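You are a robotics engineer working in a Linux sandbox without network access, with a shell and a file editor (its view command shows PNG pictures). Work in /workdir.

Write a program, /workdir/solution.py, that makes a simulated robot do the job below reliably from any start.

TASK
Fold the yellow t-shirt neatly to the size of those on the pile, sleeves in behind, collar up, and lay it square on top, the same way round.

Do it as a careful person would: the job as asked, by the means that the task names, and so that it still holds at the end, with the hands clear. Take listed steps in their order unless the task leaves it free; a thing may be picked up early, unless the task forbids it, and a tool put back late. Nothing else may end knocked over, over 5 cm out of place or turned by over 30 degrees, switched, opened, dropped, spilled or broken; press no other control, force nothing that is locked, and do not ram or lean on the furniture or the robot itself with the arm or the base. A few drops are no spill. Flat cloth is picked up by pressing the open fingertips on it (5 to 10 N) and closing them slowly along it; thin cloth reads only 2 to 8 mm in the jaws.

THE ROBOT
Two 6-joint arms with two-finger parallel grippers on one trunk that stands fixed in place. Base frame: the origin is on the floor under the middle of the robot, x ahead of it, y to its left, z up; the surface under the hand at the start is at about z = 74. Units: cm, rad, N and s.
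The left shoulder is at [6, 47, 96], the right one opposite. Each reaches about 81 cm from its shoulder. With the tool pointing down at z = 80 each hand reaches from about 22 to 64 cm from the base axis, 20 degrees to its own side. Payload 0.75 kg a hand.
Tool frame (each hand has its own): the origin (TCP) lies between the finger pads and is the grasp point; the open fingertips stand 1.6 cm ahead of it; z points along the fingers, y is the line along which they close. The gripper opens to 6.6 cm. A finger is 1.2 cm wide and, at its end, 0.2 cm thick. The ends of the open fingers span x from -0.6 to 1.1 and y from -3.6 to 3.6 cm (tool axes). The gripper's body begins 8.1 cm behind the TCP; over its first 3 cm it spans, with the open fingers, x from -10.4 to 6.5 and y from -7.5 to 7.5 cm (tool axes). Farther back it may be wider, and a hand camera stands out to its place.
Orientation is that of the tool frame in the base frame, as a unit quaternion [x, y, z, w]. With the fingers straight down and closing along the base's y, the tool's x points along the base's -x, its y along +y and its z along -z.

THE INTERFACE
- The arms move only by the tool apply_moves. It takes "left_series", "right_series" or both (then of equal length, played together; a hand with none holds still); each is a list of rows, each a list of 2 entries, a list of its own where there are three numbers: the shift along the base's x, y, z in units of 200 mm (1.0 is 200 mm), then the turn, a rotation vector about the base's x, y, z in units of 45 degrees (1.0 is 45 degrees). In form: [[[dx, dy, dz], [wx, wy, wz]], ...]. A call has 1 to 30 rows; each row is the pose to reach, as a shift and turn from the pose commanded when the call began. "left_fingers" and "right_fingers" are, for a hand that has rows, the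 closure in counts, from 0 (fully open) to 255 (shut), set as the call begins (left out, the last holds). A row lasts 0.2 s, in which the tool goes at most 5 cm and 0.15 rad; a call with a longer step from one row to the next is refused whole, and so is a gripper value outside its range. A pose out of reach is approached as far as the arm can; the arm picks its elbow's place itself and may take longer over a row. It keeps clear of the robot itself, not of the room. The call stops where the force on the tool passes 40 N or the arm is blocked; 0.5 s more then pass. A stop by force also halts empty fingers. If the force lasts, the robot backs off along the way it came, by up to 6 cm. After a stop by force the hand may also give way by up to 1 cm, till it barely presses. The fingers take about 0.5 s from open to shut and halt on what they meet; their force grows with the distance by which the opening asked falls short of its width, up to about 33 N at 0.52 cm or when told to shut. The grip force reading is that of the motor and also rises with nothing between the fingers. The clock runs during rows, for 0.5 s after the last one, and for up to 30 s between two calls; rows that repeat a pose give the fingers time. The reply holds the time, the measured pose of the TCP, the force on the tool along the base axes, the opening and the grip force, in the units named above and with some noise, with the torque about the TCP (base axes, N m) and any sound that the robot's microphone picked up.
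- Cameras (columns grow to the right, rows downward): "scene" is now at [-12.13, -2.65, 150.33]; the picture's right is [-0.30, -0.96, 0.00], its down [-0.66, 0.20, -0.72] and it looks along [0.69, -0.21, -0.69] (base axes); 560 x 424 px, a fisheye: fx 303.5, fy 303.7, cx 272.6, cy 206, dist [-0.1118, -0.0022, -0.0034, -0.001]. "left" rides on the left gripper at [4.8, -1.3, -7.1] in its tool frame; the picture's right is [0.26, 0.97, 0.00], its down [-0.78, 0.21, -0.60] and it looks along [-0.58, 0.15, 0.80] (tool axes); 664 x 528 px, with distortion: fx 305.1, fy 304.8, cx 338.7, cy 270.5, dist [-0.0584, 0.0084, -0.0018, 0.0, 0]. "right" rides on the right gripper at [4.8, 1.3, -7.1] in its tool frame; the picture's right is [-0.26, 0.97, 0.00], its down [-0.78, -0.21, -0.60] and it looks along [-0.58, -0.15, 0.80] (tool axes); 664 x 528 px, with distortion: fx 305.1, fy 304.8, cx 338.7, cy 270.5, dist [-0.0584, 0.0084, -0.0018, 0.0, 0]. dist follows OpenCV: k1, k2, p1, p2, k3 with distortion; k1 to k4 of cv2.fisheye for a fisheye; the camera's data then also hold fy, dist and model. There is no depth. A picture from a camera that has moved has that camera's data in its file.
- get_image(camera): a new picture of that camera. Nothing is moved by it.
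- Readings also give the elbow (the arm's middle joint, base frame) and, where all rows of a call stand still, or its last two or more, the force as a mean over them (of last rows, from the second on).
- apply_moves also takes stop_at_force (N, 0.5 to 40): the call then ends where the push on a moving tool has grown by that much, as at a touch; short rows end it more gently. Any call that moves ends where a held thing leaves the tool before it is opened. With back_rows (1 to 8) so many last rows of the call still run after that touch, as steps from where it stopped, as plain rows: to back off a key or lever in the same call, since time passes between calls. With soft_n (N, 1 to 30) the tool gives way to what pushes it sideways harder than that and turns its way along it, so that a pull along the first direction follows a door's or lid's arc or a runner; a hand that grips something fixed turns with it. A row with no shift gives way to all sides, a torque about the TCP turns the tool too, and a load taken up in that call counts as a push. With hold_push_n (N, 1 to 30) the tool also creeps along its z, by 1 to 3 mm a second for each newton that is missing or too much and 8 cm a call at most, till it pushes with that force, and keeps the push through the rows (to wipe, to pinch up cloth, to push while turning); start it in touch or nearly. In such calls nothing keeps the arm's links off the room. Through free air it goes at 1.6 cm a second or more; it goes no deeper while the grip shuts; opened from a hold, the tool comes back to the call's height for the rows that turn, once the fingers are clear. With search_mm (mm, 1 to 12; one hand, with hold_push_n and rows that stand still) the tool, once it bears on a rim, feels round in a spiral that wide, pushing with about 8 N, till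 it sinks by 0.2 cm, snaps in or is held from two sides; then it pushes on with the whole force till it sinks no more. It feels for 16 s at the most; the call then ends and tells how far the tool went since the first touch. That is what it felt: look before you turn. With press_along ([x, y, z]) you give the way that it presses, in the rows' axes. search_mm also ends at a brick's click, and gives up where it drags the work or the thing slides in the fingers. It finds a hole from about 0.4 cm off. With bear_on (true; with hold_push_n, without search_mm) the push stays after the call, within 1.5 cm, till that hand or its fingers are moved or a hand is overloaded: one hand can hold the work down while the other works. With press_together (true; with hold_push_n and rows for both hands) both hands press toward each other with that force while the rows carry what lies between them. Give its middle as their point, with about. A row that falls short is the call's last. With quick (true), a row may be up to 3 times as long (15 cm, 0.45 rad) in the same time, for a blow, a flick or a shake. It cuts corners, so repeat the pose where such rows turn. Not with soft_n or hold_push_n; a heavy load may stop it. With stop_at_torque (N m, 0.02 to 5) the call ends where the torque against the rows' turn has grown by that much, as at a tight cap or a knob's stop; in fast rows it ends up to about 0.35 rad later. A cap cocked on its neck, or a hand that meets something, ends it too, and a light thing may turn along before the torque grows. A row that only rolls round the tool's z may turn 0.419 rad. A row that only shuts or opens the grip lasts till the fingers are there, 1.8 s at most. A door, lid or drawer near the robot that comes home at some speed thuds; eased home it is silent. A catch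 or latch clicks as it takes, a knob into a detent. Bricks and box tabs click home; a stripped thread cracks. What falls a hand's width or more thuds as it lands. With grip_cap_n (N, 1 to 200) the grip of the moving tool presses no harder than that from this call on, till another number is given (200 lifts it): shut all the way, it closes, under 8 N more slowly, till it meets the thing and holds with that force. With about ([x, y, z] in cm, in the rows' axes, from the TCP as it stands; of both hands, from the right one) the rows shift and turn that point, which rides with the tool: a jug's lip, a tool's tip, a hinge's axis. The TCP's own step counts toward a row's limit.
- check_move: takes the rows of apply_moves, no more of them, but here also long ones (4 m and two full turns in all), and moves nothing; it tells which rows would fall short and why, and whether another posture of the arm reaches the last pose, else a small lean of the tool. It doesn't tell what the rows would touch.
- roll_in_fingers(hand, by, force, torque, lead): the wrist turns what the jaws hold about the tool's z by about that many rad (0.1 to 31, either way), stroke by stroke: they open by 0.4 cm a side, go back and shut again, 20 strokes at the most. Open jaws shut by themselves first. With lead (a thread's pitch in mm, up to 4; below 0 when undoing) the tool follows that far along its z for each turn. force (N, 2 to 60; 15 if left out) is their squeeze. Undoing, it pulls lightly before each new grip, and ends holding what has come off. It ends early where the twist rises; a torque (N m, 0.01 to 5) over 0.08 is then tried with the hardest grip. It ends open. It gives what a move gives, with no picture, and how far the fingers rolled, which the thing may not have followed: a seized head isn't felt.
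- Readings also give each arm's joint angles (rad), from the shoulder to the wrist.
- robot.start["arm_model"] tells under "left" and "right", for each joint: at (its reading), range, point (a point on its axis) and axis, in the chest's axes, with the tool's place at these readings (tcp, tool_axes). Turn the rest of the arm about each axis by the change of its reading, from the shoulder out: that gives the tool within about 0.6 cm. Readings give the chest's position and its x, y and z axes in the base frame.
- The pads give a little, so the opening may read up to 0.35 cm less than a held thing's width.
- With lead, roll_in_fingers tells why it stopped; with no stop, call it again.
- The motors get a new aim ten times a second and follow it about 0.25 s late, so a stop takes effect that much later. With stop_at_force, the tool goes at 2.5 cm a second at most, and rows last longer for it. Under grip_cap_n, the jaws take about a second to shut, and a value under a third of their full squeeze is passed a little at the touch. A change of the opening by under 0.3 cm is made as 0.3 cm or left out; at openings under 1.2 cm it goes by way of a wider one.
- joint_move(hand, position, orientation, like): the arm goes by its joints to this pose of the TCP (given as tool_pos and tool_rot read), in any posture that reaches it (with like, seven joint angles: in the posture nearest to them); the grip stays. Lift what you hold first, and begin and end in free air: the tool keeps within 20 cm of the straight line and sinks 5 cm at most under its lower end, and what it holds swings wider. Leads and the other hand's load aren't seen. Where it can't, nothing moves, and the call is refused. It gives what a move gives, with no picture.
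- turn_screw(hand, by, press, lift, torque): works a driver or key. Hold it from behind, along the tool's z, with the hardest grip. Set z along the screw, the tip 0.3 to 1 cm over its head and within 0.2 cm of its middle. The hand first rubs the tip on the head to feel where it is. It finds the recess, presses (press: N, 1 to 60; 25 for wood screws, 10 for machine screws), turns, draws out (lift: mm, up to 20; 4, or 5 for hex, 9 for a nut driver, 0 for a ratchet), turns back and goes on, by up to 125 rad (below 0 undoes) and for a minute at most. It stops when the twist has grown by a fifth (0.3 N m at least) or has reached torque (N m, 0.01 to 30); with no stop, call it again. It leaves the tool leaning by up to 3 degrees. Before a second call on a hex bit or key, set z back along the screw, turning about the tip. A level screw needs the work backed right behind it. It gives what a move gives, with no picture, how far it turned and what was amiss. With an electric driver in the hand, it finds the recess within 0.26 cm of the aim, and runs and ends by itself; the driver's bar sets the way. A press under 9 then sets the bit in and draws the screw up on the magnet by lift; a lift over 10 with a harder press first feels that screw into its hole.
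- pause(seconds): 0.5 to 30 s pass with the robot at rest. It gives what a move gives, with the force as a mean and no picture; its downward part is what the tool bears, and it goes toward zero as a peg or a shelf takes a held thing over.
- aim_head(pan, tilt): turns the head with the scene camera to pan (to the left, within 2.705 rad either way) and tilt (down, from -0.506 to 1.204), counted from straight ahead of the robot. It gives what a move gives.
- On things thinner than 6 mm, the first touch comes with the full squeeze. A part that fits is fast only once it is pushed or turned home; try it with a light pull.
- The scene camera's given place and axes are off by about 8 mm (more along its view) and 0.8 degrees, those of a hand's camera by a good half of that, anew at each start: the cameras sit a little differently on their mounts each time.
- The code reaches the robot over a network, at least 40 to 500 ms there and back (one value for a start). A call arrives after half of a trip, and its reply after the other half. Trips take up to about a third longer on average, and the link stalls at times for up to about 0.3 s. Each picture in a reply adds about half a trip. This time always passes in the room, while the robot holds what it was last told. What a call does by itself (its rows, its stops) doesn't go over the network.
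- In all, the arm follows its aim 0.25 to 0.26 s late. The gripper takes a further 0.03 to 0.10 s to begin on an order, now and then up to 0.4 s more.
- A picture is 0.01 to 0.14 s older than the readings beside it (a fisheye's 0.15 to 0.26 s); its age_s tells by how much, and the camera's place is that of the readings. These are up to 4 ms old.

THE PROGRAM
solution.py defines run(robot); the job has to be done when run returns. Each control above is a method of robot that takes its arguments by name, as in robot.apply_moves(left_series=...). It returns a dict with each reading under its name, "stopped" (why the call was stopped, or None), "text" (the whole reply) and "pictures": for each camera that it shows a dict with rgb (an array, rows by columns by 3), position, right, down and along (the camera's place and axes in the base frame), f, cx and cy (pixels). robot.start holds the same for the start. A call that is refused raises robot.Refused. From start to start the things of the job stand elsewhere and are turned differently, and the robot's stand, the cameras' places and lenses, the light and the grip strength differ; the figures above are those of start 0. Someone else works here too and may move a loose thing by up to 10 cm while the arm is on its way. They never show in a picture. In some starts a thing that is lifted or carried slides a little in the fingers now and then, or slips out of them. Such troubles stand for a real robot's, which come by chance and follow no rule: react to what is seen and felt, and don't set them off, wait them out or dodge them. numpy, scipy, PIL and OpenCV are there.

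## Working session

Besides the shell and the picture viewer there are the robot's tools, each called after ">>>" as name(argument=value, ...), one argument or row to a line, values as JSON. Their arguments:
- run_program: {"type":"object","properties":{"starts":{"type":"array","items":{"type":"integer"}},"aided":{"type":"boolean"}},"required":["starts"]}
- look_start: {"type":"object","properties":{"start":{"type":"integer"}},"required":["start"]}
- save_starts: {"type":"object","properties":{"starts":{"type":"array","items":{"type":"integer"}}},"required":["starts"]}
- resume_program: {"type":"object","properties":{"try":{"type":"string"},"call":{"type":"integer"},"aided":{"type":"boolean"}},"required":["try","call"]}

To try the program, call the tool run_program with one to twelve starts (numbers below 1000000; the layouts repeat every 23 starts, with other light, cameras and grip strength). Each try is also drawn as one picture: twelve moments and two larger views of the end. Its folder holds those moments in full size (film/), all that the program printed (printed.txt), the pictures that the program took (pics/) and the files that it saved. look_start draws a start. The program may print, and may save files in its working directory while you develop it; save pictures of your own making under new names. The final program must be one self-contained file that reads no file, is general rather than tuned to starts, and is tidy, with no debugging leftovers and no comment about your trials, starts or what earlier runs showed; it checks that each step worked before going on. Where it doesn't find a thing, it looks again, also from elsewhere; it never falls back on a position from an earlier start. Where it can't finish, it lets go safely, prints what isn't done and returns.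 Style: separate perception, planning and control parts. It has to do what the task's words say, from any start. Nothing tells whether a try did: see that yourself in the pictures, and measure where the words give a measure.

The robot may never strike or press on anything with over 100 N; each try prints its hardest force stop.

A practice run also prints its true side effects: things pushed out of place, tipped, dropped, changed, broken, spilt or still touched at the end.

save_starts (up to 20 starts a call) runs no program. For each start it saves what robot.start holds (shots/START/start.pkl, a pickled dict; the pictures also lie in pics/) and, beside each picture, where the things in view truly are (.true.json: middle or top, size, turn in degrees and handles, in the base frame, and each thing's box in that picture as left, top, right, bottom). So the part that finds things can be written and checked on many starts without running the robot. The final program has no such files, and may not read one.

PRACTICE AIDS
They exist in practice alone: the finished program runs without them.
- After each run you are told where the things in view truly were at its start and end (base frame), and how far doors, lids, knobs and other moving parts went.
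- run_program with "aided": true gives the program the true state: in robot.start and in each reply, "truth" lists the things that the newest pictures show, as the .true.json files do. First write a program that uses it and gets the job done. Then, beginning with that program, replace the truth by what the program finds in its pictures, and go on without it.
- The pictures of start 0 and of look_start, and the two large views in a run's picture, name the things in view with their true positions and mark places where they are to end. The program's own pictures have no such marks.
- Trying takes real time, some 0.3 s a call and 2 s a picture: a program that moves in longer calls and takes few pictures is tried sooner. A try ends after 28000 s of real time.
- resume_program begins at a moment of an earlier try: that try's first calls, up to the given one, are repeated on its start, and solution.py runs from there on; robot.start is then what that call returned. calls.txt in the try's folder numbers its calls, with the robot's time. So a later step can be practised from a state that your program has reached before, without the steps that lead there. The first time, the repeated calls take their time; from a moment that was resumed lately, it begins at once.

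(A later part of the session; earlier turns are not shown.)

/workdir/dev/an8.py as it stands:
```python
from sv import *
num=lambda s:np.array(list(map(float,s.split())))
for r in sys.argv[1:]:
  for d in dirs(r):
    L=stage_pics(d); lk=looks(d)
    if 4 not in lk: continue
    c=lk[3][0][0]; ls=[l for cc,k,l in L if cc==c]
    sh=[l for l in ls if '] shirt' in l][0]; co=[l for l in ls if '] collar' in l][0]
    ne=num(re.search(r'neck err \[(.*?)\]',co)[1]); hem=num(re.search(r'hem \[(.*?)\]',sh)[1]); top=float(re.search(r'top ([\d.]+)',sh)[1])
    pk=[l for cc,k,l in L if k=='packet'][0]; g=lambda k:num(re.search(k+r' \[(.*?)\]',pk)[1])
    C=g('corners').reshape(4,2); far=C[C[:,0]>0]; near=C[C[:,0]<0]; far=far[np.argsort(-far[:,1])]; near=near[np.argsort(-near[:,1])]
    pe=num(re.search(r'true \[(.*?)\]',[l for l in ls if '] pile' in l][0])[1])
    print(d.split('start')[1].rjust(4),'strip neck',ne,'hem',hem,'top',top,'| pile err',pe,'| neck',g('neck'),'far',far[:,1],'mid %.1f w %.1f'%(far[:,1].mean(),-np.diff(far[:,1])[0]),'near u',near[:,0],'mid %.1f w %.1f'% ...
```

View /workdir/m1.png

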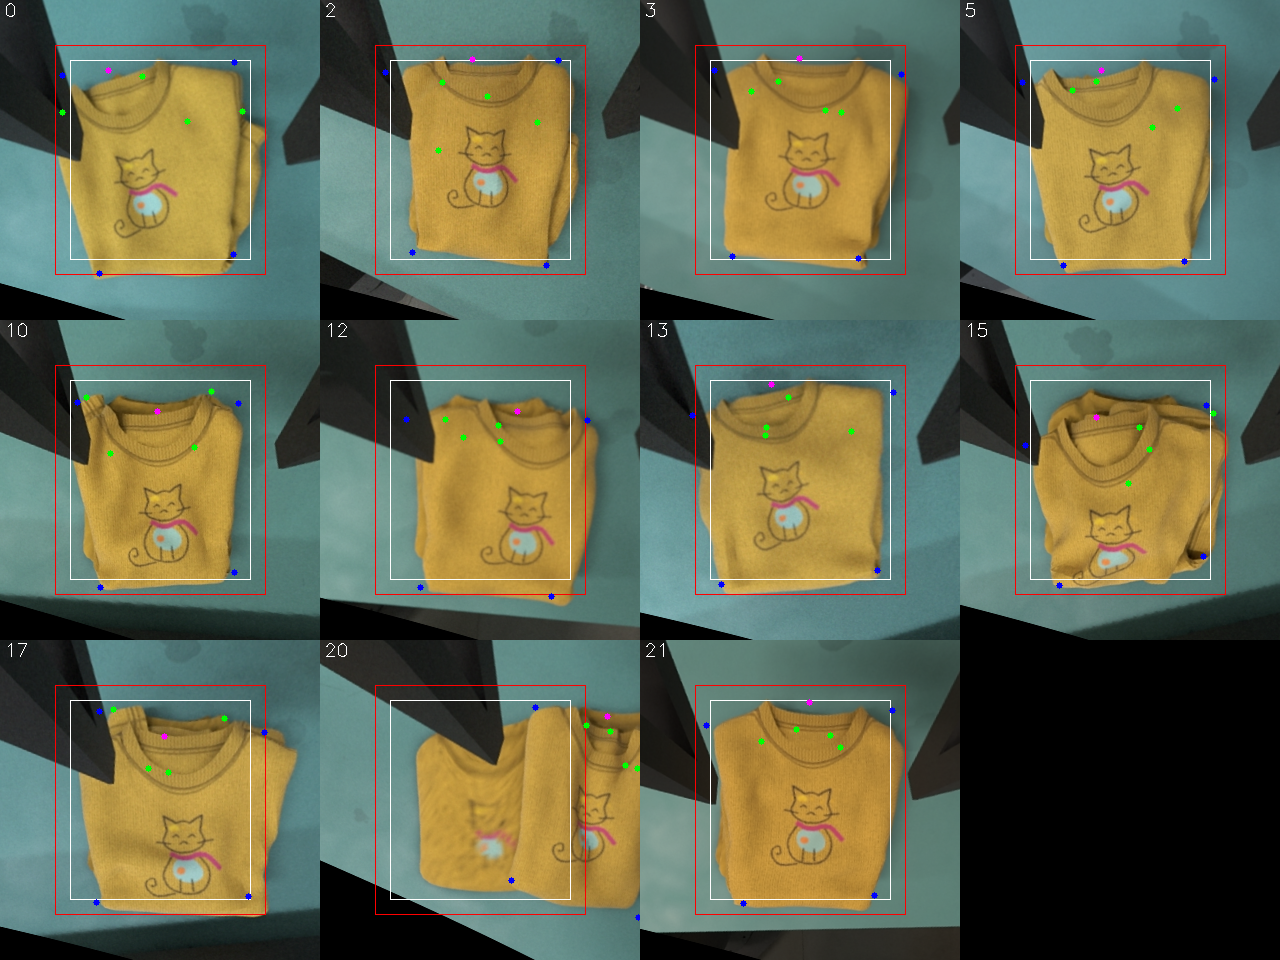

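View /workdir/m.png

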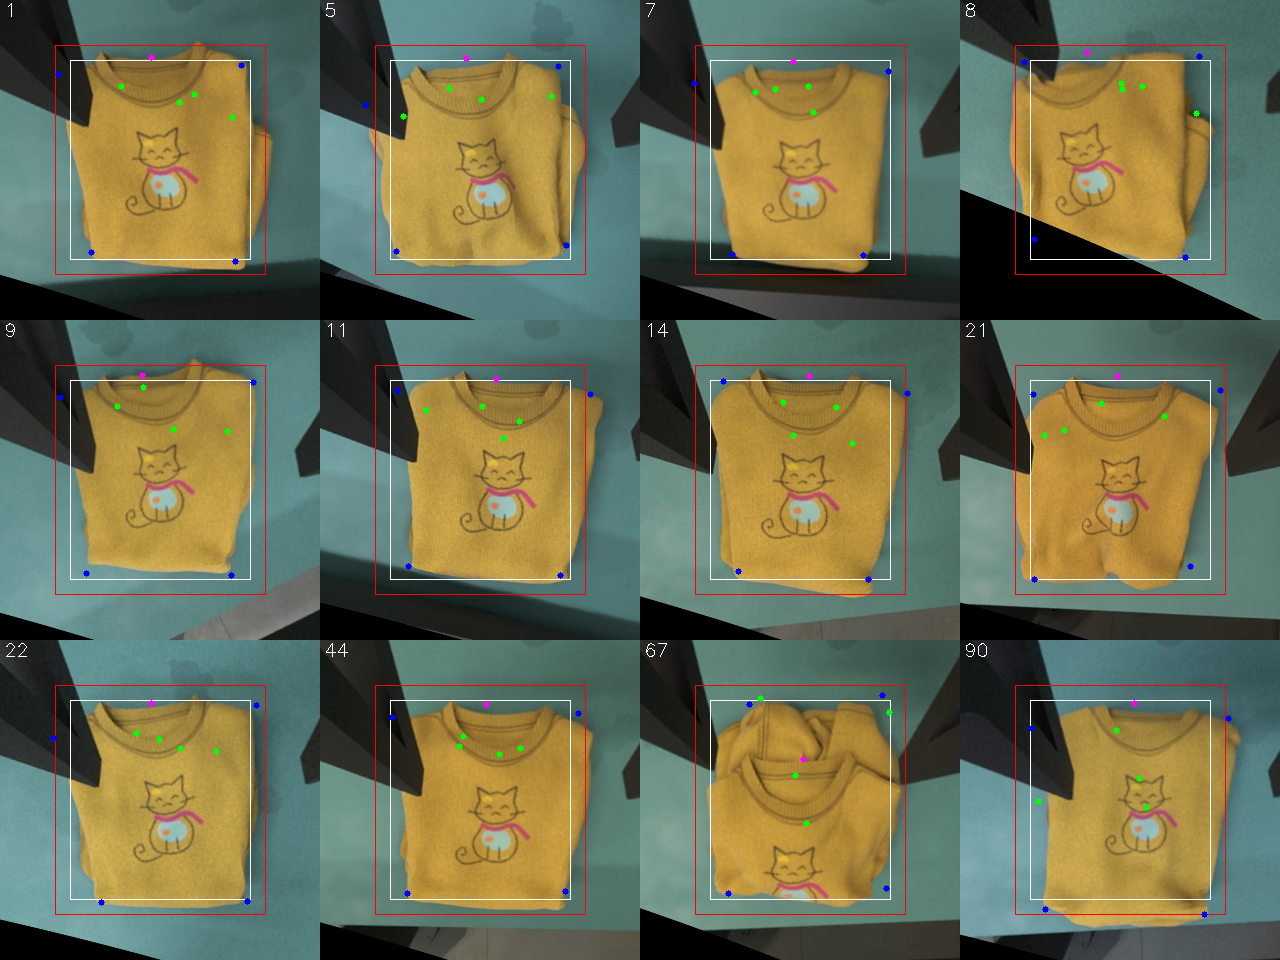

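```bash
cd /workdir/dev; python an8.py 028 | cut -c1-220; python an8.py 027 2>&1| cut -c1-220 | tail -13; cat st.py vt.py
```

```text
   1 strip neck [0.6 0.7] hem [-37.9   2.  -36.7  -1.7] top 76.7 | pile err [ 0.2  0.  -1. ] | neck [10.2  1.5] far [10.6 -7.5] mid 1.5 w 18.1 near u [ -9.2 -10.1] mid 0.1 w 14.4 hem [ 7.4  4.4  4.3 -6.6]
   5 strip neck [-0.1 -1. ] hem [-38.4   0.8 -37.7  -0.3] top 76.9 | pile err [ 0.  -0.2 -0.4] | neck [9.9 1. ] far [10.6 -8.3] mid 1.1 w 18.9 near u [-8.8 -8.6] mid 0.1 w 17.2 hem [ 7.1  2.8  6.3 -7.1]
   7 strip neck [0.1 0.2] hem [-37.2  -0.1 -37.    1.1] top 76.4 | pile err [-0.  -0.3 -1.1] | neck [10.2  0.8] far [ 9.8 -8.6] mid 0.6 w 18.4 near u [-9.  -9.8] mid 0.7 w 12.2 hem [ 7.5  2.6  5.1 -1.3]
   8 strip neck [0.3 0.4] hem [-37.2   3.3 -36.5  -2.5] top 77.1 | pile err [-0.1  0.4 -1.2] | neck [10.5  1.9] far [10.9 -7.9] mid 1.5 w 18.8 near u [-6.9 -8.2] mid 0.3 w 14.6 hem [ 8.1 -0.1  5.5 -6.2]
   9 strip neck [ 0.3 -0.5] hem [-39.1   4.7 -38.3  -3.1] top 76.9 | pile err [ 0.4 -0.4  0.8] | neck [10.3  2. ] far [10.2 -9.1] mid 0.5 w 19.3 near u [-9.4 -9.6] mid 0.5 w 14.5 hem [ 7.3  4.5  4.7 -6.4]
  11 strip neck [ 0.1 -0.4] hem [-37.9   0.8 -38.1  -0.9] top 76.5 | pile err [ 0.  -0.1 -1.5] | neck [10.2 -1.1] far [  8.7 -10.4] mid -0.9 w 19.1 near u [-8.4 -9.3] mid 0.1 w 15.3 hem [ 7.1  5.9  6.1 -3.5]
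  14 strip neck [0.7 0.4] hem [-35.6   2.1 -37.6  -2.2] top 76.6 | pile err [ 0.2 -0.4 -0.4] | neck [10.4 -0.2] far [  8.2 -10.2] mid -1.0 w 18.4 near u [-9.  -9.8] mid 0.4 w 12.9 hem [ 4.6  1.4  3.8 -4.6]
  21 strip neck [ 0.2 -0.8] hem [-38.1   4.8 -37.4  -6.5] top 77.3 | pile err [-0.1 -0.3 -0.9] | neck [10.3  0.3] far [ 10.  -10.1] mid -0.0 w 20.1 near u [-10.   -8.7] mid 0.8 w 15.5 hem [ 4.2  7.6  6.3 -4.5]
  22 strip neck [-0.2  0.5] hem [-35.7   2.  -36.3  -1.8] top 76.9 | pile err [ 0.4  0.  -0.3] | neck [9.9 2.3] far [11.9 -8.2] mid 1.9 w 20.1 near u [-10.   -9.8] mid -0.2 w 14.5 hem [ 6.2  1.5  5.2 -4.2]
  44 strip neck [ 0.3 -0.4] hem [-37.7   1.7 -36.9  -4.7] top 77.0 | pile err [ 0.3 -0.3 -0.6] | neck [9.6 0.3] far [10.5 -8.9] mid 0.8 w 19.4 near u [-9.2 -8.9] mid 0.1 w 15.8 hem [ 5.5  3.   5.3 -3.2]
  67 strip neck [-0.4 -0.4] hem [-37.2   3.9 -35.4 -12.5] top 78.0 | pile err [-0.2 -0.2  0.3] | neck [4.2 0.6] far [  5.4 -11.4] mid -3.0 w 16.8 near u [-9.  -8.9] mid 0.3 w 15.7 hem [10.2  4.6  8.3 -9.7]
  90 strip neck [ 0.5 -1.2] hem [-37.5   2.1 -36.7  -2.4] top 77.4 | pile err [ 0.2 -0.3  0. ] | neck [10.3 -0.3] far [10.2 -9. ] mid 0.6 w 19.2 near u [ -9.7 -10.7] mid 1.1 w 15.7 hem [ 1.   9.5  0.2 -1.2]
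"""st.py run stage cols box scale : top views at the look that precedes a 'shirt' log line (stage index, -1 last)"""
from vt import *
import re,os
def stage_pics(d):
    out=[]
    for l in open(d+'/log.txt'):
        m=re.match(r'\[\d+ c(\d+)\] (\w+)',l)
        if m: out.append((int(m[1]),m[2],l))
    return out
def pic_at(d,c):
    fs=sorted(glob.glob(d+'/pics/*.png'),key=lambda f:int(os.path.basename(f).split('_')[0]))[3:]
    return fs[sum('get_image' in l for l in open(d+'/calls.txt').readlines()[:c])-1]
def after_lay(d,k):
    """the first look after the k-th carry (1-based)"""
    L=stage_pics(d); idx=[i for i,x in enumerate(L) if x[1]=='laid']
    if len(idx)<k: return None
    nxt=[x for x in L[idx[k-1]:] if x[1] in('shirt','pile','outline','Traceback')]
    return pic_at(d,nxt[0][0]) if nxt else None
def view_of(d,f,z=TABLE+0.4): return TopView(Camera(CAM.load(f),np.load(d+'/corr.npy')),z)
def dirs(run): return sorted(glob.glob(f'/workdir/runs/{run}_start*'),key=lambda d:int(d.split('start')[1]))
BOX={1:(16,72,-18,46),2:(16,66,-14,30),3:(16,66,-2,30),4:(18,52,-34,0)}
if __name__=='__main__':
    ims=[]; run,cols,s=sys.argv[1],int(sys.argv[2]),float(sys.argv[3]); ks=list(map(int,sys.argv[4:]))
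    for k in ks:
      for d in dirs(run):
        f=after_lay(d,k)
        if f: ims.append(draw(view_of(d,f,TABLE+(4.5 if k==4 else 0.4)),box=BOX[min(ks)],s=s,text=d.split('start')[1]))
    sheet(ims,cols)
import sys, json, glob, time, pickle
sys.path.insert(0,'/workdir/dev')
import cam as CAM
for _f in sorted(glob.glob('/workdir/src/[a-e]_*.py')): exec(compile(open(_f).read(),_f,'exec'))
np.set_printoptions(precision=2, suppress=True, linewidth=200)
def draw(view, curves=(), box=(14,72,-30,40), s=2, text=''):
    im=view.rgb[:,:,::-1].clip(0,255).astype(np.uint8).copy(); im[view.hidden]//=2
    im=cv2.resize(im,None,fx=s,fy=s,interpolation=cv2.INTER_CUBIC)
    for c,col in curves:
        for p in np.atleast_2d(c): cv2.circle(im,(int(round(((p[1]-GRID_Y[0])/CELL+0.5)*s-0.5)),int(round(((p[0]-GRID_X[0])/CELL+0.5)*s-0.5))),0 if len(np.atleast_2d(c))>8 else 3,col,-1)
    i0,i1,j0,j1=[int((a-b)/CELL*s) for a,b in zip(box,(GRID_X[0],GRID_X[0],GRID_Y[0],GRID_Y[0]))]
    im=im[i0:i1,j0:j1][::-1,::-1].copy(); cv2.putText(im,text,(4,16),0,0.5,(255,255,255),1); return im
def sheet(ims,cols,out='/workdir/m.png'):
    ims=list(ims)
    while len(ims)%cols: ims.append(ims[0]*0)
    cv2.imwrite(out,np.vstack([np.hstack(ims[i:i+cols]) for i in range(0,len(ims),cols)]))
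```

```bash
cd /workdir/runs; for d in 032_* 028_*; do echo $d $(grep -A40 'width\|collar' $d/log.txt | grep 'pinch' | tail -1 | cut -c1-200) $(grep laid $d/log.txt | tail -1| cut -c1-200); done
```

```text
032_start0 [191 c91] pinch l [43.2 17.9 74.8] e[0. 0. 0.] y-78 l35 w0.54 | r [45. 9.5 74.5] e[0. 0. 0.] y93 l43 w0.5 [207 c98] laid l [ 32.9 -17. 80.7] e[0.1 0.3 0.1] y-74 l35 w0.54 | r [ 35.5 -26.6 80.8] e[ 0. -0.1 0.5] y106 l35 w0.48
032_start10 [185 c89] pinch l [44.6 18.2 74.7] e[0. 0. 0.] y-79 l35 w0.53 | r [46.1 9.9 75.2] e[ 0. 0. -0.] y91 l49 w0.84 [201 c96] laid l [ 26.1 -19.2 80.6] e[0. 0.4 0.2] y-83 l35 w0.44 | r [ 27.3 -29. 81.3] e[ 0.1 -0.1 0.2] y97 l35 w0.79
032_start12 [164 c93] pinch l [40.5 17.4 75.3] e[-0. 0. -0.] y-79 l35 w0.6 | r [42.5 8.8 74. ] e[0. 0. 0.] y100 l38 w0.62 [178 c100] laid l [ 26. -17.7 80.4] e[-0.2 0.4 -0.3] y-85 l35 w0.53 | r [ 26.9 -27.7 80.1] e[-0.1 0. 0.3] y95 l35 w0.62
032_start13 [152 c86] pinch l [42. 17.5 74.7] e[0. 0. 0.] y-79 l35 w0.58 | r [43.8 8.2 75.1] e[0. 0. 0.] y100 l44 w0.81 [165 c93] laid l [34.1 -9.6 80.4] e[ 0.1 0.3 -0.1] y-94 l35 w0.55 | r [ 33.4 -20.3 81.6] e[ 0. -0.2 0.7] y87 l35 w0.75
032_start15 [202 c126] pinch l [46.6 17.6 74.7] e[0. 0. 0.] y-83 l35 w0.65 | r [46.8 10.4 74.7] e[0. 0. 0.] y87 l49 w0.49 [216 c133] laid l [ 31.5 -10.7 80.4] e[ 0. 0.2 -0.1] y-95 l35 w0.56 | r [ 30.9 -19.2 80.7] e[ 0.1 -0.1 0.3] y85 l35 w0.48
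032_start17 [177 c109] pinch l [44.8 17.2 74.8] e[0. 0. 0.] y-80 l35 w0.68 | r [46.5 8.4 75.2] e[0. 0. 0.] y96 l49 w0.5 [191 c116] laid l [ 26.6 -13.3 79.9] e[-0.1 0.6 -0.7] y-96 l34 w0.65 | r [ 25.6 -24.1 81.1] e[-0.1 -0.1 0.1] y84 l35 w0.47
032_start2 [134 c75] pinch l [41.9 16. 75. ] e[0. 0. 0.] y-73 l35 w0.78 | r [43.7 8.5 74.8] e[0. 0. 0.] y96 l39 w0.52 [148 c82] laid l [ 33.3 -19.1 81. ] e[0.1 0.3 0.2] y-69 l37 w0.42 | r [ 36.3 -27.6 81.3] e[-0.1 -0. 0.7] y112 l35 w0.49
032_start20 [230 c134] pinch l [42.6 17.5 75. ] e[0. 0. 0.] y-81 l35 w0.78 | r [44. 9. 74.] e[0. 0. 0.] y99 l44 w0.66 [243 c141] laid l [ 38. -14.6 80.6] e[-0. 0.4 -0.2] y-74 l35 w0.7 | r [ 40.8 -24. 80.2] e[-0. 0.2 0.5] y106 l35 w0.62
032_start21 [139 c83] pinch l [43. 16.6 74.6] e[0. 0. 0.] y-81 l35 w0.62 | r [43.8 8.5 75.2] e[0. 0. 0.] y100 l43 w0.64 [152 c90] laid l [ 28.2 -13.4 79.9] e[-0. 0.4 -0.5] y-89 l35 w0.57 | r [ 28.2 -23.2 81.2] e[-0.2 -0.1 0.3] y91 l34 w0.64
032_start3 [143 c84] pinch l [42.2 16.4 74.7] e[0. 0. 0.] y-78 l35 w0.8 | r [43.6 8.2 75.2] e[0. 0. 0.] y102 l43 w0.68 [158 c91] laid l [ 26.7 -26.2 81. ] e[0. 0. 0.] y-62 l54 w0.48 | r [ 30.2 -34.8 81.4] e[0. 0. 0.] y118 l35 w0.68
032_start5 [136 c66] pinch l [42.7 16.8 75. ] e[0. 0. 0.] y-77 l35 w0.48 | r [44.5 9.2 75. ] e[0. 0. 0.] y97 l48 w0.65 [152 c73] laid l [ 30.8 -26. 80.8] e[ 0.2 0.1 -0.1] y-61 l59 w0.44 | r [ 34.7 -33.5 81.4] e[-0.2 0.1 0.6] y120 l35 w0.41
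032_start9 [323 c165] pinch l [42.1 16.6 74.8] e[0. 0. 0.] y-76 l36 w0.48 | r [44.1 8.8 75.1] e[0. 0. 0.] y99 l43 w0.52 [127 c66] laid l [59.2 11. 75.1] e[-0.1 0.2 -0.2] y14 l33 w0.4 | r [29. 5.1 74.7] e[-0.1 -0.5 -0.4] y193 l6 w0.44
028_start1 [182 c91] pinch l [41.8 16. 74.9] e[0. 0. 0.] y-79 l35 w0.56 | r [43.6 7. 74.7] e[0. 0. 0.] y101 l36 w0.81 [194 c94] laid l [ 28.9 -10.8 80.1] e[ 0.6 0.1 -0.2] y-96 l35 w0.53 | r [ 27.3 -21.1 82. ] e[-0. -0.1 1.7] y84 l35 w0.5
028_start11 [211 c117] pinch l [41.7 16. 74.9] e[0. 0. 0.] y-81 l35 w0.65 | r [43. 6.9 75. ] e[0. 0. 0.] y99 l36 w0.53 [222 c120] laid l [ 28.7 -11. 79.9] e[ 0.5 0.2 -0.5] y-96 l35 w0.62 | r [ 27.5 -21.4 82.1] e[ 0.3 -0. 1.7] y85 l35 w0.5
028_start14 [155 c87] pinch l [42.2 16.4 74.8] e[ 0.1 -0.1 -0. ] y-80 l35 w0.54 | r [44.5 6.8 74.7] e[0. 0. 0.] y100 l38 w0.47 [166 c90] laid l [ 30.9 -13.4 79.7] e[ 0.4 0.3 -0.6] y-88 l35 w0.47 | r [ 31. -24.2 82. ] e[-0. 0.3 1.7] y92 l36 w0.43
028_start21 [134 c74] pinch l [42.2 17.5 74.6] e[0. 0. 0.] y-79 l36 w0.83 | r [43.4 8.3 75. ] e[0. 0. 0.] y96 l37 w0.71 [144 c77] laid l [ 28.7 -11.6 79.3] e[ 0.3 0.1 -1. ] y-90 l34 w0.76 | r [ 28.1 -21.7 81.3] e[-0.3 0.3 1. ] y90 l35 w0.67
028_start22 [179 c86] pinch l [41.2 17.7 74.8] e[0. 0. 0.] y-84 l35 w0.7 | r [41.9 8.4 75. ] e[0. 0. 0.] y96 l35 w0.55 [190 c89] laid l [ 32.5 -11.6 79.5] e[ 0.5 0.3 -0.8] y-87 l34 w0.66 | r [ 32.8 -22. 81.9] e[0.3 0.1 1.5] y93 l35 w0.51
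028_start44 [165 c74] pinch l [41.7 15.9 74.7] e[0. 0. 0.] y-79 l35 w0.5 | r [43.1 6.7 75. ] e[0. 0. 0.] y101 l35 w0.71 [176 c77] laid l [ 28.3 -11. 79.5] e[ 0.4 0.3 -0.8] y-90 l34 w0.5 | r [ 28. -21.5 81.9] e[0.2 0. 1.5] y90 l35 w0.68
028_start5 [213 c102] pinch l [43.1 18. 74.9] e[0. 0. 0.] y-80 l35 w0.51 | r [44.9 8.7 74.9] e[0. 0. 0.] y95 l44 w0.48 [224 c105] laid l [ 31.4 -12.2 79.7] e[ 0.6 0.3 -0.6] y-84 l34 w0.51 | r [ 31.8 -22.4 81.6] e[0. 0.2 1.3] y95 l36 w0.44
028_start67 [222 c105] pinch l [47.1 18.5 74.7] e[0. 0. 0.] y-84 l35 w0.62 | r [48.1 7.7 75.3] e[0. 0. 0.] y88 l43 w0.48 [234 c108] laid l [30.5 -9.8 79.6] e[ 0.1 0.4 -0.7] y-98 l34 w0.5 | r [ 28.8 -21.8 81.5] e[0.2 0.1 1.1] y82 l35 w0.46
028_start7 [243 c125] pinch l [41. 16.9 74.8] e[0. 0. 0.] y-82 l35 w0.83 | r [42. 7.7 74.5] e[0. 0. 0.] y98 l35 w0.47 [253 c128] laid l [ 27.6 -13.5 79.5] e[ 0.5 0.3 -0.8] y-86 l35 w0.49 | r [ 28. -23.6 82.3] e[0.4 0.4 2. ] y93 l36 w0.44
028_start8 [239 c129] pinch l [40.8 15.4 75.1] e[0. 0. 0.] y-73 l35 w0.62 | r [43.6 6.2 75.5] e[0. 0. 0.] y102 l35 w0.62 [251 c132] laid l [ 38.9 -13.9 80.1] e[ 0.9 0.2 -0.3] y-89 l35 w0.51 | r [ 38.5 -23.9 81.5] e[0.3 0.3 1.1] y91 l35 w0.51
028_start9 [191 c95] pinch l [41.8 15.9 74.8] e[0. 0. 0.] y-80 l35 w0.56 | r [43.5 6.6 74.7] e[0. 0. 0.] y100 l36 w0.72 [202 c98] laid l [ 33.2 -12.8 79.6] e[ 0.6 0.3 -0.7] y-94 l34 w0.56 | r [ 32.3 -23. 82.1] e[0.4 0.3 1.8] y86 l35 w0.44
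028_start90 [168 c90] pinch l [40.1 18.2 74.5] e[0. 0. 0.] y-87 l35 w0.71 | r [40.4 8.9 74.9] e[0. 0. 0.] y94 l35 w0.78 [180 c93] laid l [ 28.6 -10.8 79.3] e[ 0.2 0.4 -1.1] y-94 l34 w0.64 | r [ 27.9 -21.1 82. ] e[0.3 0.2 1.7] y86 l36 w0.78
```

```bash
cd /workdir/dev; for f in e2.py e3.py e4.py; do echo "#### $f"; cat $f; done; tail -c 2800 e6.py; ls ../runs/002_* ../runs/004_*
```

```text
#### e2.py
def run(robot):
    b = Bot(robot); t = time.time()
    key = round(robot.start['left_tool_pos'][0])
    robot.aim_head(pan=0.0, tilt=0.9)
    x0, y0 = 25.1, 4.0
    P = lambda u, v: np.array([x0 + u, y0 + v])
    if key == 32:   # slide
        c0, c1 = P(20, 0), np.array([44, 8.])
        off = {'left': np.array([7, 9.]), 'right': np.array([-8, -9.])}
        def pose(h, s, z):
            a = np.radians(90 * s); R = np.array([[np.cos(a), -np.sin(a)], [np.sin(a), np.cos(a)]])
            return np.array([*(c0 + (c1 - c0) * s + R @ off[h]), z]), ori(-45 + 90 * s)
        b.go({h: pose(h, 0, 82) for h in off}); b.go({h: pose(h, 0, 78) for h in off}); b.show('above')
        settle(b, {h: pose(h, 0, 77) for h in off})
        b.go({h: b.cmd[h] for h in off}, extra=4, hold_push_n=4); b.show('press')
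        for s0 in (0, 0.5):
            z = {h: b.cmd[h][0][2] for h in off}
            b.call({h: [pose(h, s0 + k / 24, z[h]) for k in range(1, 13)] for h in off}, hold_push_n=4); b.show('slide')
            truth(b, b.pic('scene')); b.pic('left'); b.pic('right')
        release(b, list(off), 6.6)
        park(b)
    elif key == 39:  # one hand after the other
        h = 'left'
        pinch(b, {h: (P(28.5, 20.8), ori(-27), 3.5, (0, 0))})
        e = P(28.5, 18 - 20.8); arc(b, {h: (e, reach_ori(h, [*e, 77], -10), 9)}); release(b, [h])
        truth(b, b.pic('scene'))
        pinch(b, {h: (P(2, 14.0), ori(0), 3.5, (0, -1.2))})
        arc(b, {h: (P(2, 4), ori(0, 25, 90), 4)}, n=10); release(b, [h])
        park(b)
    else:  # two hands
        l, r = P(28.5, 20.8), P(2.5, 14)
        pinch(b, {'left': (l, ori(-27), 3.5, (0, -1.0)), 'right': (r, reach_flat('right', [*r, 76], 80), 3.0, (0, 0))})
        e, f = P(28.5, 18 - 20.8), P(2.5, 4)
        arc(b, {'left': (e, reach_ori('left', [*e, 77], -10), 9), 'right': (f, reach_ori('right', [*f, 77], 80), 4)})
        release(b, ['left', 'right'])
        park(b)
    print(time.time() - t)
#### e3.py
def run(robot):
    b = Bot(robot); log = []
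    rng = np.random.default_rng(int(robot.start['left_tool_pos'][0] * 100))
    def rec(tag):
        log.append((tag, {h: (b.cmd[h][0].copy(), b.cmd[h][1].as_quat()) for h in b.cmd}, {k: v for k, v in b.last.items() if k not in ('pictures', 'text', 'truth')}))
    rec('start')
    for i in range(8):
        g = {}
        for h, s in (('left', 1), ('right', -1)):
            p = np.array([rng.uniform(28, 58), s * rng.uniform(12, 32), rng.uniform(84, 98)])
            g[h] = (p, reach_ori(h, p, rng.uniform(-60, 60), 56))
        b.go(g, step=4.5, extra=1); rec('big')
        for j in range(2):
            b.go({h: (b.cmd[h][0] + rng.uniform(-1, 1, 3) * [2.5, 2.5, 2.5], b.cmd[h][1]) for h in g}, step=1.5, extra=1); rec('small')
    h = 'left'
    for xy in ([30, 30], [55, 36]):
        b.go({h: ([*xy, 82], ori())}); rec('above')
        for z in (77, 75, 74, 73, 72, 74, 76, 78):
            b.go({h: ([*xy, z], ori())}, step=2, extra=1); rec('press'); b.show(f'z{z}', [h])
    c = b.cmd[h]
    b.go({h: b.cmd[h]}, extra=4, hold_push_n=7); b.cmd[h] = c; rec('hold'); b.show('hold', [h])
    b.last = robot.pause(seconds=0.5); rec('after'); b.show('after', [h])
    b.go({h: (c[0] + [0, 0, 8], c[1])}, extra=1); rec('up'); b.show('up', [h])
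    pickle.dump((robot.start['arm_model'], log), open('log.pkl', 'wb'))
#### e4.py
def run(robot):
    b = Rig(robot); v = key(robot, KEYS); print('variant', v)
    robot.aim_head(pan=0.0, tilt=0.9)
    x0, y0 = 20.1, -1.0
    P = lambda u, w, z=TABLE: np.array([x0 + u, y0 + w, z])
    for s, far, near in ((1, 'left', 'right'), (-1, 'right', 'left')):
        if v < 3:   # under
            op = (3.5, 5.0, 2.5)[v]
            pinch(b, {far: b.reachable(far, P(33.5, 9 * s), 0, along=0), near: Pose(P(3, 9 * s), attitude(0, (-10, 0)))}, op)
            Hf, Hn = ((14, 8), (15, 11), (14, 8))[v]
            f = lambda k, dz=0, out=0: b.reachable(far, P(33.5, s * (9 - Hf * k + out), TABLE + Hf * k + dz), 0, along=None)
            n = lambda k, dz=0, out=0: Pose(P(3, s * (9 - Hn * k + out), TABLE + Hn * k + dz), attitude(0, (-10, 0)))
            b.through({far: [f(0.1, 1), f(0.5, 1), f(1, 1)], near: [n(0.1, 1), n(0.5, 1), n(1, 1)]}, step=2); b.show('up')
            b.pic('scene'); b.pic(near)
            b.through({far: [f(0.5, 0, 1), f(0, 0.8, 0)], near: [n(0.5, 0, 1), n(0, 0.8, 0)]}, step=1.5); b.show('down')
            b.pic(far); b.pic(near)
            b.play({h: [b.arm[h].goal] * 1 for h in HANDS}, width={h: 3 for h in HANDS})
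            b.through({h: [b.arm[h].goal.moved(0, s * 1.0, 0), b.arm[h].goal.moved(0, s * 2, 6)] for h in HANDS}, step=2)
            b.pic(far); b.pic(near)
        else:       # over
            op = (2.5, 3.5, 2.5)[v - 3]
            sl = np.array((26.8, 18.6) if v < 5 else (29.0, 19.5)); hem = np.array((3, 15.1 - op / 2 - 0.4))
            pinch(b, {far: b.reachable(far, P(sl[0], s * sl[1]), -27 * s, along=-27 * s), near: b.reachable(near, P(hem[0], s * hem[1]), s * 80, (0, 0), along=s * 80)}, op)
            ways = {}
            for h, g, yaw in ((far, sl, None), (near, hem, None)):
                d = g[1] - 9 - op / 4; ways[h] = []
                for a in np.linspace(0, np.pi, 9)[1:]:
                    k = a / np.pi
                    p = P(g[0], s * (9 + (g[1] - 9) * np.cos(a)), TABLE + 0.9 * d * np.sin(a) + 1.2 * min(1, 3 * k))
                    ways[h].append(b.reachable(h, p, -27 * s * (1 - 2 * k), (0, s * 20 * k)) if h == far else b.reachable(h, p, s * 80, (0, s * 35 * k)))
            b.through({h: w[:4] for h, w in ways.items()}, step=2.5); b.show('mid'); b.pic('scene'); b.pic(near)
            b.through({h: w[4:] for h, w in ways.items()}, step=2.5); b.show('end'); b.pic(far); b.pic(near)
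            b.play({h: [b.arm[h].goal] * 1 for h in HANDS}, width={h: 2 for h in HANDS})
            b.through({h: [b.arm[h].goal.moved(0, -s * 2.5, 0.5), b.arm[h].goal.moved(0, -s * 3, 6)] for h in HANDS}, step=2)
            b.pic(far); b.pic(near)
        park(b)
    b.through({'left': [Pose([30, 3, 100], attitude(0, (-15, 0)))]}); b.pic('left')
    mid = np.array([shirt['neck'][0] - 19.5, -1])
        pinch(b, {h: b.reachable(h, xyz(mid, TABLE + 0.3), yaw, along=90)}, (6.6, 5, 6.6, 5)[v - 1], level=TABLE + 0.4)
        b.through({h: [b.arm[h].goal.moved(0, 0, 3), Pose(xyz(mid + [0, -6], 100), attitude(yaw))]}, step=2); b.show('up', [h]); b.pic('scene'); b.pic('left')
        e = unit(pile['yaw'] + 90); pc = np.array(pile['centre'][:2]); py = bearing(e) + 90
        b.through({h: [Pose(xyz(pc + e * 10, 100), attitude(py))]}, step=3); b.show('over', [h]); b.pic('scene')
        ln = (0, 0, 30, 30)[v - 1]
        b.through({h: [Pose(xyz(pc + e * 10, 97), attitude(py)), Pose(xyz(pc + e * 2, 89), attitude(py, e * ln / 2)), Pose(xyz(pc - e * 8.5, 79.3), attitude(py, e * ln))]}, step=1.5); b.show('laid', [h]); b.pic('scene'); b.pic(h)
        b.play({h: [b.arm[h].goal]}, width={h: 3})
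        b.through({h: [b.arm[h].goal.moved(*(-e * 2.5), 0), b.arm[h].goal.moved(*(-e * 3), 8)]}, step=2)
        b.through({h: [Pose(xyz(pc - e * 8, 100), attitude(bearing(e), -e * 10))]}, width={h: FULL}); b.pic(h)
        park(b)
        return
    s = 1 if o[1] < 1 else -1
    far, near = ('left', 'right') if s > 0 else ('right', 'left')
    d = 3.6
    sl, hm = np.array([30.6 - 0.31 * d, 23 - 0.95 * d]), np.array([0.71 * d, 15.1 - 0.71 * d])
    g = {far: P(sl[0], s * sl[1]), near: P(hm[0], s * hm[1])}
    yaw = {far: bearing(eu) - s * 18, near: bearing(eu) + s * 45}
    pinch(b, {h: b.reachable(h, xyz(g[h], TABLE), yaw[h], along=yaw[h]) for h in g}, 4.2)
    L = np.linalg.norm(g[far] - g[near]) - 2.5; a0 = bearing(g[far] - g[near]); m0 = (g[far] + g[near]) / 2
    def line(m, a, z, tilt=0, lean=(0, 0), extra=0):
        return {h: Pose(xyz(m + k * unit(a) * (L + extra) / 2, z + k * tilt), attitude(yaw[h] + a - a0, lean)) for h, k in ((far, 1), (near, -1))}
    def go(*ls, **kw): b.through({h: [l[h] for l in ls] for h in g}, **kw)
    yc = 8.0
    go(line(m0 - s * ev * 1, a0, 78, extra=2), line(m0 - s * ev * 5, a0, 92, 2, extra=2), line(np.array([36, yc / 2]), s * 50, 108, 3, (25, 0), extra=2), step=3); b.show('up'); b.pic('scene')
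    go(line(np.array([23, yc - 3]), s * 90, 115, 3, (20, 0), extra=2), step=3); b.show('hang'); b.pic('scene')
    go(line(np.array([25, yc - 3]), s * 90, 110, 3, (10, 0), extra=2), line(np.array([42, yc - 3]), s * 90, 91, 2, (0, 0), extra=2), step=2.5); b.show('half'); b.pic('scene')
    go(line(np.array([57, yc - 3]), s * 90, 77, 0, (0, 0), extra=2), line(np.array([59, yc - 3]), s * 90, 75.3, 0, (0, 0), extra=2), step=2.5); b.show('laid'); b.pic('left'); b.pic('right')
    b.play({h: [b.arm[h].goal] for h in g}, width={h: 3 for h in g})
    b.through({h: [b.arm[h].goal.moved(1.5, 0, 0), b.arm[h].goal.moved(1.5, 0, 6)] for h in g}, step=2.2); b.pic('left'); b.pic('right')
    park(b)
../runs/002_start1:
pics

../runs/004_start6:
calls.txt
film
film.png
p001_scene_.pkl
p002_right_.pkl
p003_left_.pkl
p004_left_.pkl
p005_left_.pkl
p006_left_.pkl
p007_left_.pkl
p008_scene_.pkl
p009_right_.pkl
p010_left_.pkl
p011_scene_.pkl
p012_right_.pkl
p013_left_.pkl
p014_scene_.pkl
pics
printed.txt
solution.py
```

```bash
cd /workdir/runs; ls -d 006_* 009_*; for d in 006_*; do echo $d $(head -1 $d/printed.txt) $(ls $d/pics | tail -1) $(ls $d/pics | grep scene | tail -1); done; cat ../dev/mont.py
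```

```text
006_start29
006_start52
006_start75
009_start107
009_start130
009_start15
009_start38
009_start61
009_start84
006_start29 [46.1] z77 left pos [30.22 29.7 77.97] err [ 0.22 -0.3 0.97] rot [-0.8 -1. -0.1] F [1.0, -0.5, 3.2] w 6.61 gf 0.0 stop None 000_scene.png 000_scene.png
006_start52 [43.6] z77 left pos [30.18 29.96 77.8 ] err [ 0.18 -0.04 0.8 ] rot [-0.6 -0.9 0.3] F [1.8, -0.6, 3.2] w 6.59 gf 0.0 stop None 000_scene.png 000_scene.png
006_start75 [43.8] z77 left pos [29.97 30.05 77.87] err [-0.03 0.05 0.87] rot [-0.7 -0.7 0.1] F [0.6, -1.2, 1.7] w 6.6 gf 0.1 stop None 000_scene.png 000_scene.png
import sys, cv2, numpy as np, glob, os
def mont(files, out, cols=3, w=560):
    ims=[]
    for f in files:
        im=cv2.imread(f); h=int(w*0.795)
        s=min(w/im.shape[1],h/im.shape[0]); im=cv2.resize(im,None,fx=s,fy=s,interpolation=cv2.INTER_AREA)
        c=np.zeros((h,w,3),np.uint8); c[:im.shape[0],:im.shape[1]]=im
        cv2.putText(c,os.path.basename(f)[:-4],(5,18),0,0.6,(0,0,255),2); ims.append(c)
    while len(ims)%cols: ims.append(np.zeros_like(ims[0]))
    cv2.imwrite(out,np.vstack([np.hstack(ims[i:i+cols]) for i in range(0,len(ims),cols)]))
if __name__=='__main__':
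    mont(sys.argv[3:], '/workdir/m.png', int(sys.argv[1]), int(sys.argv[2]))
```

```bash
cd /workdir/runs; for d in 009_*; do echo $d $(head -1 $d/printed.txt) $(ls $d/pics | grep png| tail -2); done; python ../dev/mont.py 3 500 $(for d in 009_*; do ls $d/pics/*scene.png | tail -1; done)
```

```text
009_start107 variant 4 040_scene.png 042_left.png
009_start130 variant 5 041_scene.png 043_left.png
009_start15 variant 0 040_scene.png 042_left.png
009_start38 variant 1 040_scene.png 042_left.png
009_start61 variant 2 040_scene.png 042_left.png
009_start84 variant 3 040_scene.png 042_left.png
```

View /workdir/m.png

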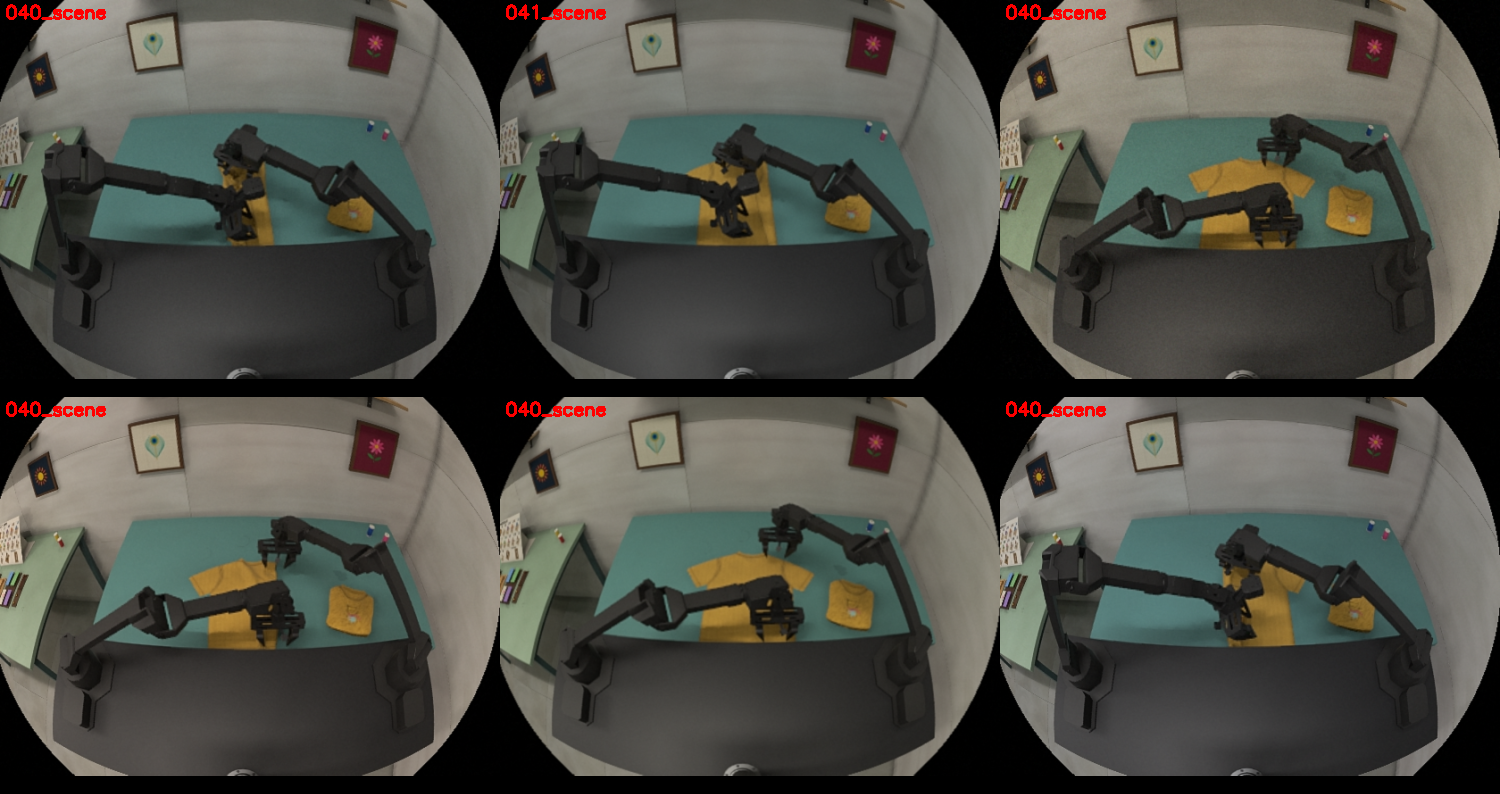

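```bash
cd /workdir/dev; python sv.py 032 6 1 5; cp ../m.png ../m1.png; python sv.py 032 6 2 6; cd ../runs; for s in 0 2 3 5 9 10 12 13 15 17 20 21; do echo "== $s"; awk '/picked TurnOver/{f=1} f&&/pinch|spread/{print} /picked SecondSide/{exit}' 032_start$s/log.txt | sed 's/e\[[^]]*\]//g' | cut -c1-130; done
```

```text
== 0
[70 c33] pinch l [26.5 15.9 74.1]  y-43 l8 w0.18 | r [49.1 -5.1 74. ]  y137 l8 w0.3
[73 c35] spread ['left']
[79 c38] pinch l [27.3 14.8 74.1]  y-43 l8 w0.38 | r [49.2 -5.1 74. ]  y137 l9 w0.3
[124 c57] pinch l [60.3 10.9 74.4]  y14 l34 w0.46 | r [30.2  5.4 73.8]  y194 l7 w0.4
== 2
[58 c33] pinch l [29.3 15.5 74.6]  y-50 l8 w0.57 | r [49.  -7.5 74.1]  y130 l5 w0.31
[96 c52] pinch l [59.5 10.7 75.1]  y16 l34 w0.42 | r [29.1  4.5 74.1]  y196 l7 w0.55
== 3
[56 c33] pinch l [24.9 13.5 74.1]  y-38 l6 w0.56 | r [48.8 -5.1 74.3]  y142 l7 w0.32
[95 c52] pinch l [59.4  9.6 74.7]  y14 l38 w0.4 | r [29.8  4.1 74.4]  y194 l6 w0.32
== 5
[66 c33] pinch l [28.7 17.5 74.4]  y-50 l8 w0.61 | r [48.2 -4.9 74.3]  y131 l6 w0.54
[110 c52] pinch l [59.9 10.4 74.7]  y15 l36 w0.41 | r [30.3  5.3 74.2]  y195 l7 w0.44
== 9
[62 c33] pinch l [25.7 14.  74.2]  y-38 l8 w0.48 | r [49.8 -5.1 74.4]  y142 l10 w0.2
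[64 c35] spread ['right']
[70 c38] pinch l [25.8 13.9 74.2]  y-38 l8 w0.48 | r [49.1 -4.3 74.4]  y142 l10 w0.2
[72 c40] spread ['right']
[77 c43] pinch l [25.8 13.9 74.2]  y-38 l8 w0.48 | r [48.1 -3.2 74.5]  y142 l11 w0.28
[119 c62] pinch l [59.6 10.4 74.5]  y14 l34 w0.4 | r [29.1  5.5 74.3]  y193 l6 w0.44
== 10
[89 c43] pinch l [27.5 14.6 74.3]  y-46 l8 w0.33 | r [48.9 -7.1 74.3]  y134 l5 w0.4
[134 c62] pinch l [59.4 10.4 74.5]  y15 l34 w0.4 | r [28.3  5.8 74.4]  y195 l6 w0.37
== 12
[59 c33] pinch l [25.3 14.5 74.2]  y-38 l2 w0.4 | r [49.6 -4.5 73.6]  y142 l10 w0.3
[99 c52] pinch l [57.9  8.4 74.7]  y12 l34 w0.42 | r [27.7  5.2 73.4]  y192 l6 w0.38
== 13
[73 c43] pinch l [28.1 14.8 74.2]  y-47 l8 w0.4 | r [47.8 -6.6 74.4]  y133 l3 w0.4
[112 c62] pinch l [59.1  7.9 74.6]  y12 l36 w0.34 | r [29.4  6.4 74.4]  y192 l6 w0.58
== 15
[69 c43] pinch l [25.9 14.9 74.2]  y-38 l4 w0.44 | r [50.  -4.4 74. ]  y141 l11 w0.19
[71 c45] spread ['right']
[76 c48] pinch l [25.9 14.8 74.2]  y-38 l4 w0.44 | r [49.2 -3.6 74. ]  y141 l10 w0.0
[78 c50] spread ['right']
[83 c53] pinch l [26.  14.8 74.2]  y-38 l4 w0.44 | r [48.2 -2.6 74. ]  y142 l11 w0.0
[85 c55] spread ['right']
[90 c58] pinch l [26.  14.8 74.2]  y-38 l4 w0.44 | r [47.2 -1.7 74. ]  y141 l10 w0.22
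[128 c77] pinch l [59.2  8.  74.6]  y9 l36 w0.37 | r [33.1  4.2 74. ]  y194 l6 w0.39
== 17
[70 c43] pinch l [27.6 14.9 74.2]  y-46 l8 w0.4 | r [49.2 -7.  74.2]  y134 l4 w0.29
[108 c62] pinch l [59.4  8.1 74.6]  y12 l36 w0.32 | r [28.3  5.  74.2]  y192 l6 w0.43
== 20
[56 c33] pinch l [28.1 16.3 74.5]  y-44 l9 w0.42 | r [48.7 -3.9 73.3]  y136 l10 w0.3
[96 c52] pinch l [59.   9.3 75. ]  y12 l36 w0.35 | r [29.5  6.1 73.3]  y192 l6 w0.38
== 21
[55 c33] pinch l [26.7 13.5 74.1]  y-42 l8 w0.39 | r [48.7 -6.3 74.3]  y138 l5 w0.37
[92 c52] pinch l [59.4  8.5 74.4]  y11 l36 w0.44 | r [29.4  5.7 74.3]  y191 l6 w0.44
```

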